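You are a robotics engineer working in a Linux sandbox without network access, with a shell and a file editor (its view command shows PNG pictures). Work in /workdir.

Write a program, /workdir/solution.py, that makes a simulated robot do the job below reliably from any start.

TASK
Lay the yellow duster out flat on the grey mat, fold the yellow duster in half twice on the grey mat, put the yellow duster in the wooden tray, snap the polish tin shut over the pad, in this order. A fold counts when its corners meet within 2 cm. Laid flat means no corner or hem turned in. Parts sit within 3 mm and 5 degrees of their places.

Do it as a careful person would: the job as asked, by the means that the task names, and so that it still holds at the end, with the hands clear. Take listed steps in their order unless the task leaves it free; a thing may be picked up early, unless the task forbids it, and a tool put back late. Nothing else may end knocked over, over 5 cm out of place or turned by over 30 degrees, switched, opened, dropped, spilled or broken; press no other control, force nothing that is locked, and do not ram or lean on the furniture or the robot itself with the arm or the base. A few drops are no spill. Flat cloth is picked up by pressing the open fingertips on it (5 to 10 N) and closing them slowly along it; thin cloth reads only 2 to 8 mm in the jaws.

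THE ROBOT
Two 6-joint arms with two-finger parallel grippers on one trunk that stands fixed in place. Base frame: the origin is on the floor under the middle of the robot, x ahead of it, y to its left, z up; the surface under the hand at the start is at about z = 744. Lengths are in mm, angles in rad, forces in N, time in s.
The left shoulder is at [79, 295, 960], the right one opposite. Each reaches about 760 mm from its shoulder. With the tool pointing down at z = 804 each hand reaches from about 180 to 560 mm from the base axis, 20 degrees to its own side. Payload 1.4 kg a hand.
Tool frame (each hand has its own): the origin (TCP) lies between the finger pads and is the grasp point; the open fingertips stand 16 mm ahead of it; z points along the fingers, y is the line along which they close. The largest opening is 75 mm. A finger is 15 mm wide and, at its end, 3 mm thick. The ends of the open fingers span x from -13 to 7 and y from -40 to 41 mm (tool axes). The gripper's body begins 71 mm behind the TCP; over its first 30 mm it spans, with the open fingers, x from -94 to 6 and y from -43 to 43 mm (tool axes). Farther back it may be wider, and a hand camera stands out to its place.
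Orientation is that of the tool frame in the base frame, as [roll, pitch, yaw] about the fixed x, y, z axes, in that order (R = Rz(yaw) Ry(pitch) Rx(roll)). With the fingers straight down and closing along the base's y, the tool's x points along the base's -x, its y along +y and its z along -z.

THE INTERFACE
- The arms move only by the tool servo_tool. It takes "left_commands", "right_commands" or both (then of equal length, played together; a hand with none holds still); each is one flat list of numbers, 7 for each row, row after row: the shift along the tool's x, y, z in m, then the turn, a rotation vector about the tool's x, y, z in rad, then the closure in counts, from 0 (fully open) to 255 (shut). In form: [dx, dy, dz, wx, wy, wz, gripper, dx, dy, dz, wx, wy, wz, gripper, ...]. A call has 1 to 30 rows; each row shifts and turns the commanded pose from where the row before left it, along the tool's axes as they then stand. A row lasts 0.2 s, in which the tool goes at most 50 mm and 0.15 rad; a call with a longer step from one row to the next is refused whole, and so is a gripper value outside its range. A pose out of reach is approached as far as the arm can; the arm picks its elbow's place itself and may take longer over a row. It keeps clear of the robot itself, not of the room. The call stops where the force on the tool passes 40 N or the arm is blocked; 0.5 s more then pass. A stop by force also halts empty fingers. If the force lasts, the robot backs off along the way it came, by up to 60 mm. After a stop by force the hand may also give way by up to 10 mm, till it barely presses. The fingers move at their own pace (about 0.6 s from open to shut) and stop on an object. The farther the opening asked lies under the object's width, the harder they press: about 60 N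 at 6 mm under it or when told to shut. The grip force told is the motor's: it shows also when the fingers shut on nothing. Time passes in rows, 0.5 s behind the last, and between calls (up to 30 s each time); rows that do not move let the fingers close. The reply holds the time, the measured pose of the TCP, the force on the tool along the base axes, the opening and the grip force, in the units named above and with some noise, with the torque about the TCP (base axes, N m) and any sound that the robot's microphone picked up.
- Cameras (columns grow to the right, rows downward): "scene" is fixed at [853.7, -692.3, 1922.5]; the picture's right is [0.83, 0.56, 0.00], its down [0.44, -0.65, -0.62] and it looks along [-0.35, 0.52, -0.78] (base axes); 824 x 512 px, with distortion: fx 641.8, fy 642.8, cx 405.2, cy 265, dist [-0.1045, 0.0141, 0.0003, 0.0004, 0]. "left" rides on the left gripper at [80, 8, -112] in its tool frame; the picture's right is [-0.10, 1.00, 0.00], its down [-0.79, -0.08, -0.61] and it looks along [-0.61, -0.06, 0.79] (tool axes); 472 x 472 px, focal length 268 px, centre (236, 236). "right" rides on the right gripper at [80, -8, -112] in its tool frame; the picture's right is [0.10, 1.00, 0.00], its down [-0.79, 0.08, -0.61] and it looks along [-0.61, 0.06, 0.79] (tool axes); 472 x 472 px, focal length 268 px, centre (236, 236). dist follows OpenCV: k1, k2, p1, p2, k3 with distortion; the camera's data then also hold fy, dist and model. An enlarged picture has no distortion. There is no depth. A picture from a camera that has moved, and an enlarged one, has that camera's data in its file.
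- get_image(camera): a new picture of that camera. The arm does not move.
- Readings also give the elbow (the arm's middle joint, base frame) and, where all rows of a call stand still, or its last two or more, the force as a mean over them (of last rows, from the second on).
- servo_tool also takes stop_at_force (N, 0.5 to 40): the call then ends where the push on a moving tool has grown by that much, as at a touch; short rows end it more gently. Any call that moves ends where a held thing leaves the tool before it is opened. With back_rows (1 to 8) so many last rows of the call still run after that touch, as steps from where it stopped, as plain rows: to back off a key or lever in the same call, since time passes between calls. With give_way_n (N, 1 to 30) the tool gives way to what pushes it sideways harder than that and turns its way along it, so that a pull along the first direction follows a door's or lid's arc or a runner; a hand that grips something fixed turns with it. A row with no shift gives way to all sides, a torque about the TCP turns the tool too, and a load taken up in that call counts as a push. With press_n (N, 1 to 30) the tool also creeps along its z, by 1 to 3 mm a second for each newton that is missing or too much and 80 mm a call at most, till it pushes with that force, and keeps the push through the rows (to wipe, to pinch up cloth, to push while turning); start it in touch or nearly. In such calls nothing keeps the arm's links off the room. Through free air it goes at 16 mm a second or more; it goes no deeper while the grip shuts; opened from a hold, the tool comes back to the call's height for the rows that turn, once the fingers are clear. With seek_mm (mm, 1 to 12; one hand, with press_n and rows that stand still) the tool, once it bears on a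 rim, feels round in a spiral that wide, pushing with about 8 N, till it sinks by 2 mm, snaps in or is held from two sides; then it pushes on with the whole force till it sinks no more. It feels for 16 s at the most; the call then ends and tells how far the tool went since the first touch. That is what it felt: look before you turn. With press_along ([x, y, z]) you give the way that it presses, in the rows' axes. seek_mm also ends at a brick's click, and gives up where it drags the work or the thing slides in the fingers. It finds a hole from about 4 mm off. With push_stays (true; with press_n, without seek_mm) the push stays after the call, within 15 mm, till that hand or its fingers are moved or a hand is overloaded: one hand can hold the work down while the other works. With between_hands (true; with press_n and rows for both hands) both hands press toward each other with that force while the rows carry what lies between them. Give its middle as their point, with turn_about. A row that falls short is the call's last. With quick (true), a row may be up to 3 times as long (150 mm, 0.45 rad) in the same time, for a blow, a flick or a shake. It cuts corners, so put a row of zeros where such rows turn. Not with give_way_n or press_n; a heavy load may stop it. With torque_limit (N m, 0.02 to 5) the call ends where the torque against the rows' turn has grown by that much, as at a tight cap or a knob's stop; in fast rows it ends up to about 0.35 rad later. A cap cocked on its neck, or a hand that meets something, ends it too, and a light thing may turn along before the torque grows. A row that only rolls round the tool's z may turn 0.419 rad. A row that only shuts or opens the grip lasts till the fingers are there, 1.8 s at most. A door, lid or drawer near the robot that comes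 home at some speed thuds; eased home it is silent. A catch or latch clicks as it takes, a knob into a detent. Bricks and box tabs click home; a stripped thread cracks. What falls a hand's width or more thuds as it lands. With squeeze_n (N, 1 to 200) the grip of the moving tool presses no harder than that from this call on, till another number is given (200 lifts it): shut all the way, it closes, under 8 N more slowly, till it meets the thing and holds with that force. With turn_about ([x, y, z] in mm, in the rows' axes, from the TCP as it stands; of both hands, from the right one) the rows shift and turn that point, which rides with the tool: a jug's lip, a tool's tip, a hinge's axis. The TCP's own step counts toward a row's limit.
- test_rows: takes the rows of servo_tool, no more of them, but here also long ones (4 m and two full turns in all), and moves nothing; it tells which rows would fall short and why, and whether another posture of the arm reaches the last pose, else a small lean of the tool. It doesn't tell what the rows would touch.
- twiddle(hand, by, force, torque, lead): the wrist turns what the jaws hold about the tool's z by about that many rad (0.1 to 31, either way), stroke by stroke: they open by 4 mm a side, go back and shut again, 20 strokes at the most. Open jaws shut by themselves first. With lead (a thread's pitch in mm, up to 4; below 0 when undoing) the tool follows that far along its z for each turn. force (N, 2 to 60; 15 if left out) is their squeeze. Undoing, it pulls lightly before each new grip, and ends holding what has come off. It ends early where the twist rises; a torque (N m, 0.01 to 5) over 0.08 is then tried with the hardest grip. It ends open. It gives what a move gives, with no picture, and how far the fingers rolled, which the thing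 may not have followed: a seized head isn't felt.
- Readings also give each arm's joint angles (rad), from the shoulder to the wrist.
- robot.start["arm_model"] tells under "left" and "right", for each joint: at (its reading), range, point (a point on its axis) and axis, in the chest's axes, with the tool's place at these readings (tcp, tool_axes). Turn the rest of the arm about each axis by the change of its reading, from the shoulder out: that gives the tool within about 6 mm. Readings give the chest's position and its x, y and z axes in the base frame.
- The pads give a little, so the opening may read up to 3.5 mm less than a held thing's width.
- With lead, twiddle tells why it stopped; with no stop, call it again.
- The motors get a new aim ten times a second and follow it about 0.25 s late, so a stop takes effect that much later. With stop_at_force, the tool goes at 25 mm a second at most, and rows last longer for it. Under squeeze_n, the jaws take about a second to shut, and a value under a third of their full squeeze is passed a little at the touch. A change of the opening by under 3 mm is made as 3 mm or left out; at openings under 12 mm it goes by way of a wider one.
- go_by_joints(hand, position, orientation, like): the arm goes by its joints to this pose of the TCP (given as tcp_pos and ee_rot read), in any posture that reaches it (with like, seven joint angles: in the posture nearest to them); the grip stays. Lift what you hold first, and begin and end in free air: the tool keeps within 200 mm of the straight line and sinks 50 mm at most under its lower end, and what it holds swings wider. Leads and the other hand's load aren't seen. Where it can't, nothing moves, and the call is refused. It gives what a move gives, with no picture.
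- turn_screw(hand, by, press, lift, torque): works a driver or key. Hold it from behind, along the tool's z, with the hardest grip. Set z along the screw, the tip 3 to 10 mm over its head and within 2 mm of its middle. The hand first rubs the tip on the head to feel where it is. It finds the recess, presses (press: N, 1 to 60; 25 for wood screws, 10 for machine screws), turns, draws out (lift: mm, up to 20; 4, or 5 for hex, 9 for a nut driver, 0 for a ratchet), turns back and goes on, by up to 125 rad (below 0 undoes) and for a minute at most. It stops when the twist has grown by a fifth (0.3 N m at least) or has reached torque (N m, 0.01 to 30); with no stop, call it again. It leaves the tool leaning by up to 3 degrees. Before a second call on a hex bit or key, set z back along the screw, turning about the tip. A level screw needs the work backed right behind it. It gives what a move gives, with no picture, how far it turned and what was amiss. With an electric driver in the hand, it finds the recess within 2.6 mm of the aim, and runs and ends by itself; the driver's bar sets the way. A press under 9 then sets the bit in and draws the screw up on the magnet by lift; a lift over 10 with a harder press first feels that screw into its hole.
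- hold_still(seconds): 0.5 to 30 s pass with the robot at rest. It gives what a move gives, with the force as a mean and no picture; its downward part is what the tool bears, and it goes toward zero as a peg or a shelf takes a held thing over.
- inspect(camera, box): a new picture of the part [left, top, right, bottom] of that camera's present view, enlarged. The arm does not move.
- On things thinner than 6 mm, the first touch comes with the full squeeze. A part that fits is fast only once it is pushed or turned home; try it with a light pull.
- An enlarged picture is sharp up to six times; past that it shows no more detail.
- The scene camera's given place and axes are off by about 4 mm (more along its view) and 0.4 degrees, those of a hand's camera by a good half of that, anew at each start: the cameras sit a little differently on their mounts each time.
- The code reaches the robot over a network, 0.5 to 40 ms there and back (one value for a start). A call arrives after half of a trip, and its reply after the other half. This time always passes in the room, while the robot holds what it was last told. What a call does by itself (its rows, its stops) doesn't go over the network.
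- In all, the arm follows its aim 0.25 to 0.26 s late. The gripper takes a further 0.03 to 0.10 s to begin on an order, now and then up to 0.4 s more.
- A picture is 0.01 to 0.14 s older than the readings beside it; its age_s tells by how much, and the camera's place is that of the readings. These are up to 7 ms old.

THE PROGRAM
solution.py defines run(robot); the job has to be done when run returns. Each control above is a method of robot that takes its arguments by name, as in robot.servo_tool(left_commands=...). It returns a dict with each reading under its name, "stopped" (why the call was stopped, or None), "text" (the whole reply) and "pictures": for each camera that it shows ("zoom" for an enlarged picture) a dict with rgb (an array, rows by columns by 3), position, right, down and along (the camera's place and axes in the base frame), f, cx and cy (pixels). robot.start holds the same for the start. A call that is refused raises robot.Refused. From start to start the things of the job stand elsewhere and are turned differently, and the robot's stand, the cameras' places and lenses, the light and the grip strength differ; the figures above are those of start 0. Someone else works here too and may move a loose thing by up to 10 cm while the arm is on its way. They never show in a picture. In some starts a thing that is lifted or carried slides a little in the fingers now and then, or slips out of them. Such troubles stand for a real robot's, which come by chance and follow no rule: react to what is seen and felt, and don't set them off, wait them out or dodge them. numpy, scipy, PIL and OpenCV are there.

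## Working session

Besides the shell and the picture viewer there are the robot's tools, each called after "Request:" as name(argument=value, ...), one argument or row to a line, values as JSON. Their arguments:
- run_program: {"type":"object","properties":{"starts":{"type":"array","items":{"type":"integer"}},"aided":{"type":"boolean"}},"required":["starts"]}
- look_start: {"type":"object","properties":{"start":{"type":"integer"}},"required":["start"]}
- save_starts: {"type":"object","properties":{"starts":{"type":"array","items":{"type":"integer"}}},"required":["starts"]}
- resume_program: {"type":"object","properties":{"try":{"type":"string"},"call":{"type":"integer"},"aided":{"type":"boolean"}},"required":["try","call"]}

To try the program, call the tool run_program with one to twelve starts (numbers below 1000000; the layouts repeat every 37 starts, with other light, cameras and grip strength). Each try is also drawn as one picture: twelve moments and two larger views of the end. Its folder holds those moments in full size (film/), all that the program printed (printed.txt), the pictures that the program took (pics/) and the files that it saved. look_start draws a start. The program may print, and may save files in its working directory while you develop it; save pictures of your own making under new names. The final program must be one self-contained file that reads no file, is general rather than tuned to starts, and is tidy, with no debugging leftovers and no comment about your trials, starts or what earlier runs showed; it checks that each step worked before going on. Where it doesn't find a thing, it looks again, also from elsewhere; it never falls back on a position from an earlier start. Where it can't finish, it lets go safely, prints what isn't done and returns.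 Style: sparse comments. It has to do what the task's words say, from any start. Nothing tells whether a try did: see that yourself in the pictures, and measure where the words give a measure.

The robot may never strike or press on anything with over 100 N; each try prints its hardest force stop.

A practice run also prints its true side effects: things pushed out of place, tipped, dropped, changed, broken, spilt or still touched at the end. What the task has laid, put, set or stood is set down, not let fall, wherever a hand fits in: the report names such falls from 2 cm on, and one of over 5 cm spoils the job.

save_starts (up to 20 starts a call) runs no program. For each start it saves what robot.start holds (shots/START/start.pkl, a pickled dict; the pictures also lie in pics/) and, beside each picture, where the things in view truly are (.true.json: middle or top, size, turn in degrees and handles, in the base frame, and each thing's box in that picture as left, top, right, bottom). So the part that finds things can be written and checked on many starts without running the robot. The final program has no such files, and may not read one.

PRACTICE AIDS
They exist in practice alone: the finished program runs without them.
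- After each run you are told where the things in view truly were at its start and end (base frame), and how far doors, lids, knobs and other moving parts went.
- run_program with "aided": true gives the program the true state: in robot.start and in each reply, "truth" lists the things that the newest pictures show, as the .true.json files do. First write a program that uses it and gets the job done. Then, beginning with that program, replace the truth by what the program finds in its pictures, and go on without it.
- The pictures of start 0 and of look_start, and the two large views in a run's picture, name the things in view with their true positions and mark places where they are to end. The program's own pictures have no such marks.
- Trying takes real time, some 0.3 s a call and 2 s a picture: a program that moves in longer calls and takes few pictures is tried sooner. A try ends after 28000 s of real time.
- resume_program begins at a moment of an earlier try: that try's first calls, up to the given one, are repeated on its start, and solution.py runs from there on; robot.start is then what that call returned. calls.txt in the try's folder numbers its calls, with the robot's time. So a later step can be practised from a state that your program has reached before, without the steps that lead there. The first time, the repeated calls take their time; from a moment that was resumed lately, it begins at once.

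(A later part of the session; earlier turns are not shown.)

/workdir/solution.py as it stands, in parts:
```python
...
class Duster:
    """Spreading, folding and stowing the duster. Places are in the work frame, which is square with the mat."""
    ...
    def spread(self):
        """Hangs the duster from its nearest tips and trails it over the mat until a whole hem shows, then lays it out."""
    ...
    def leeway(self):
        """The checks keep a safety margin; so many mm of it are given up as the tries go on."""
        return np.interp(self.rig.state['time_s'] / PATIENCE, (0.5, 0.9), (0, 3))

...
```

```bash
cd /workdir && cp solution.py dev/solution_final.py && python3 - <<'EOF'
# logic check of the edited loop with stand-ins (not a robot run)
import numpy as np, solution as S
from types import SimpleNamespace as N
def trial(ear_rounds):
    d=S.Duster.__new__(S.Duster); st={'time_s':0.}; seen={'n':0}
    out=N(centre=np.zeros(2),area=S.SIDE**2,tips=lambda:[])
    def survey(): st['time_s']+=60; return out
    def mend(o): seen['n']+=1; return o,([2] if seen['n']<=ear_rounds else [])
    d.rig=N(jolts=0,state=st); d.bench=N(mat=N(local=lambda p:p)); d.folded=False
    d.survey,d.mend_corners,d.smooth_hem=survey,mend,lambda o:o
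    d.lies_flat=lambda o:True; d.near_hem=lambda o,t:{'x':1}; d.lay_out=lambda *a:None
    d.choose_pair=lambda *a:None; d.fetch=lambda *a,**k:None
    try: d.spread(); r='flat'
    except S.DeadEnd as e: r=f'gave up: {e}'
    return r,seen['n'],st['time_s'],float(d.leeway())
for k in (0,5,12,999): print(k,trial(k))
EOF
```

```text
0 ('flat', 1, 120.0, 0.0)
5 ('flat', 6, 720.0, 0.0)
12 ('flat', 13, 1560.0, 0.0)
999 ('gave up: the duster does not lie flat', 42, 5040.0, 3.0)
```

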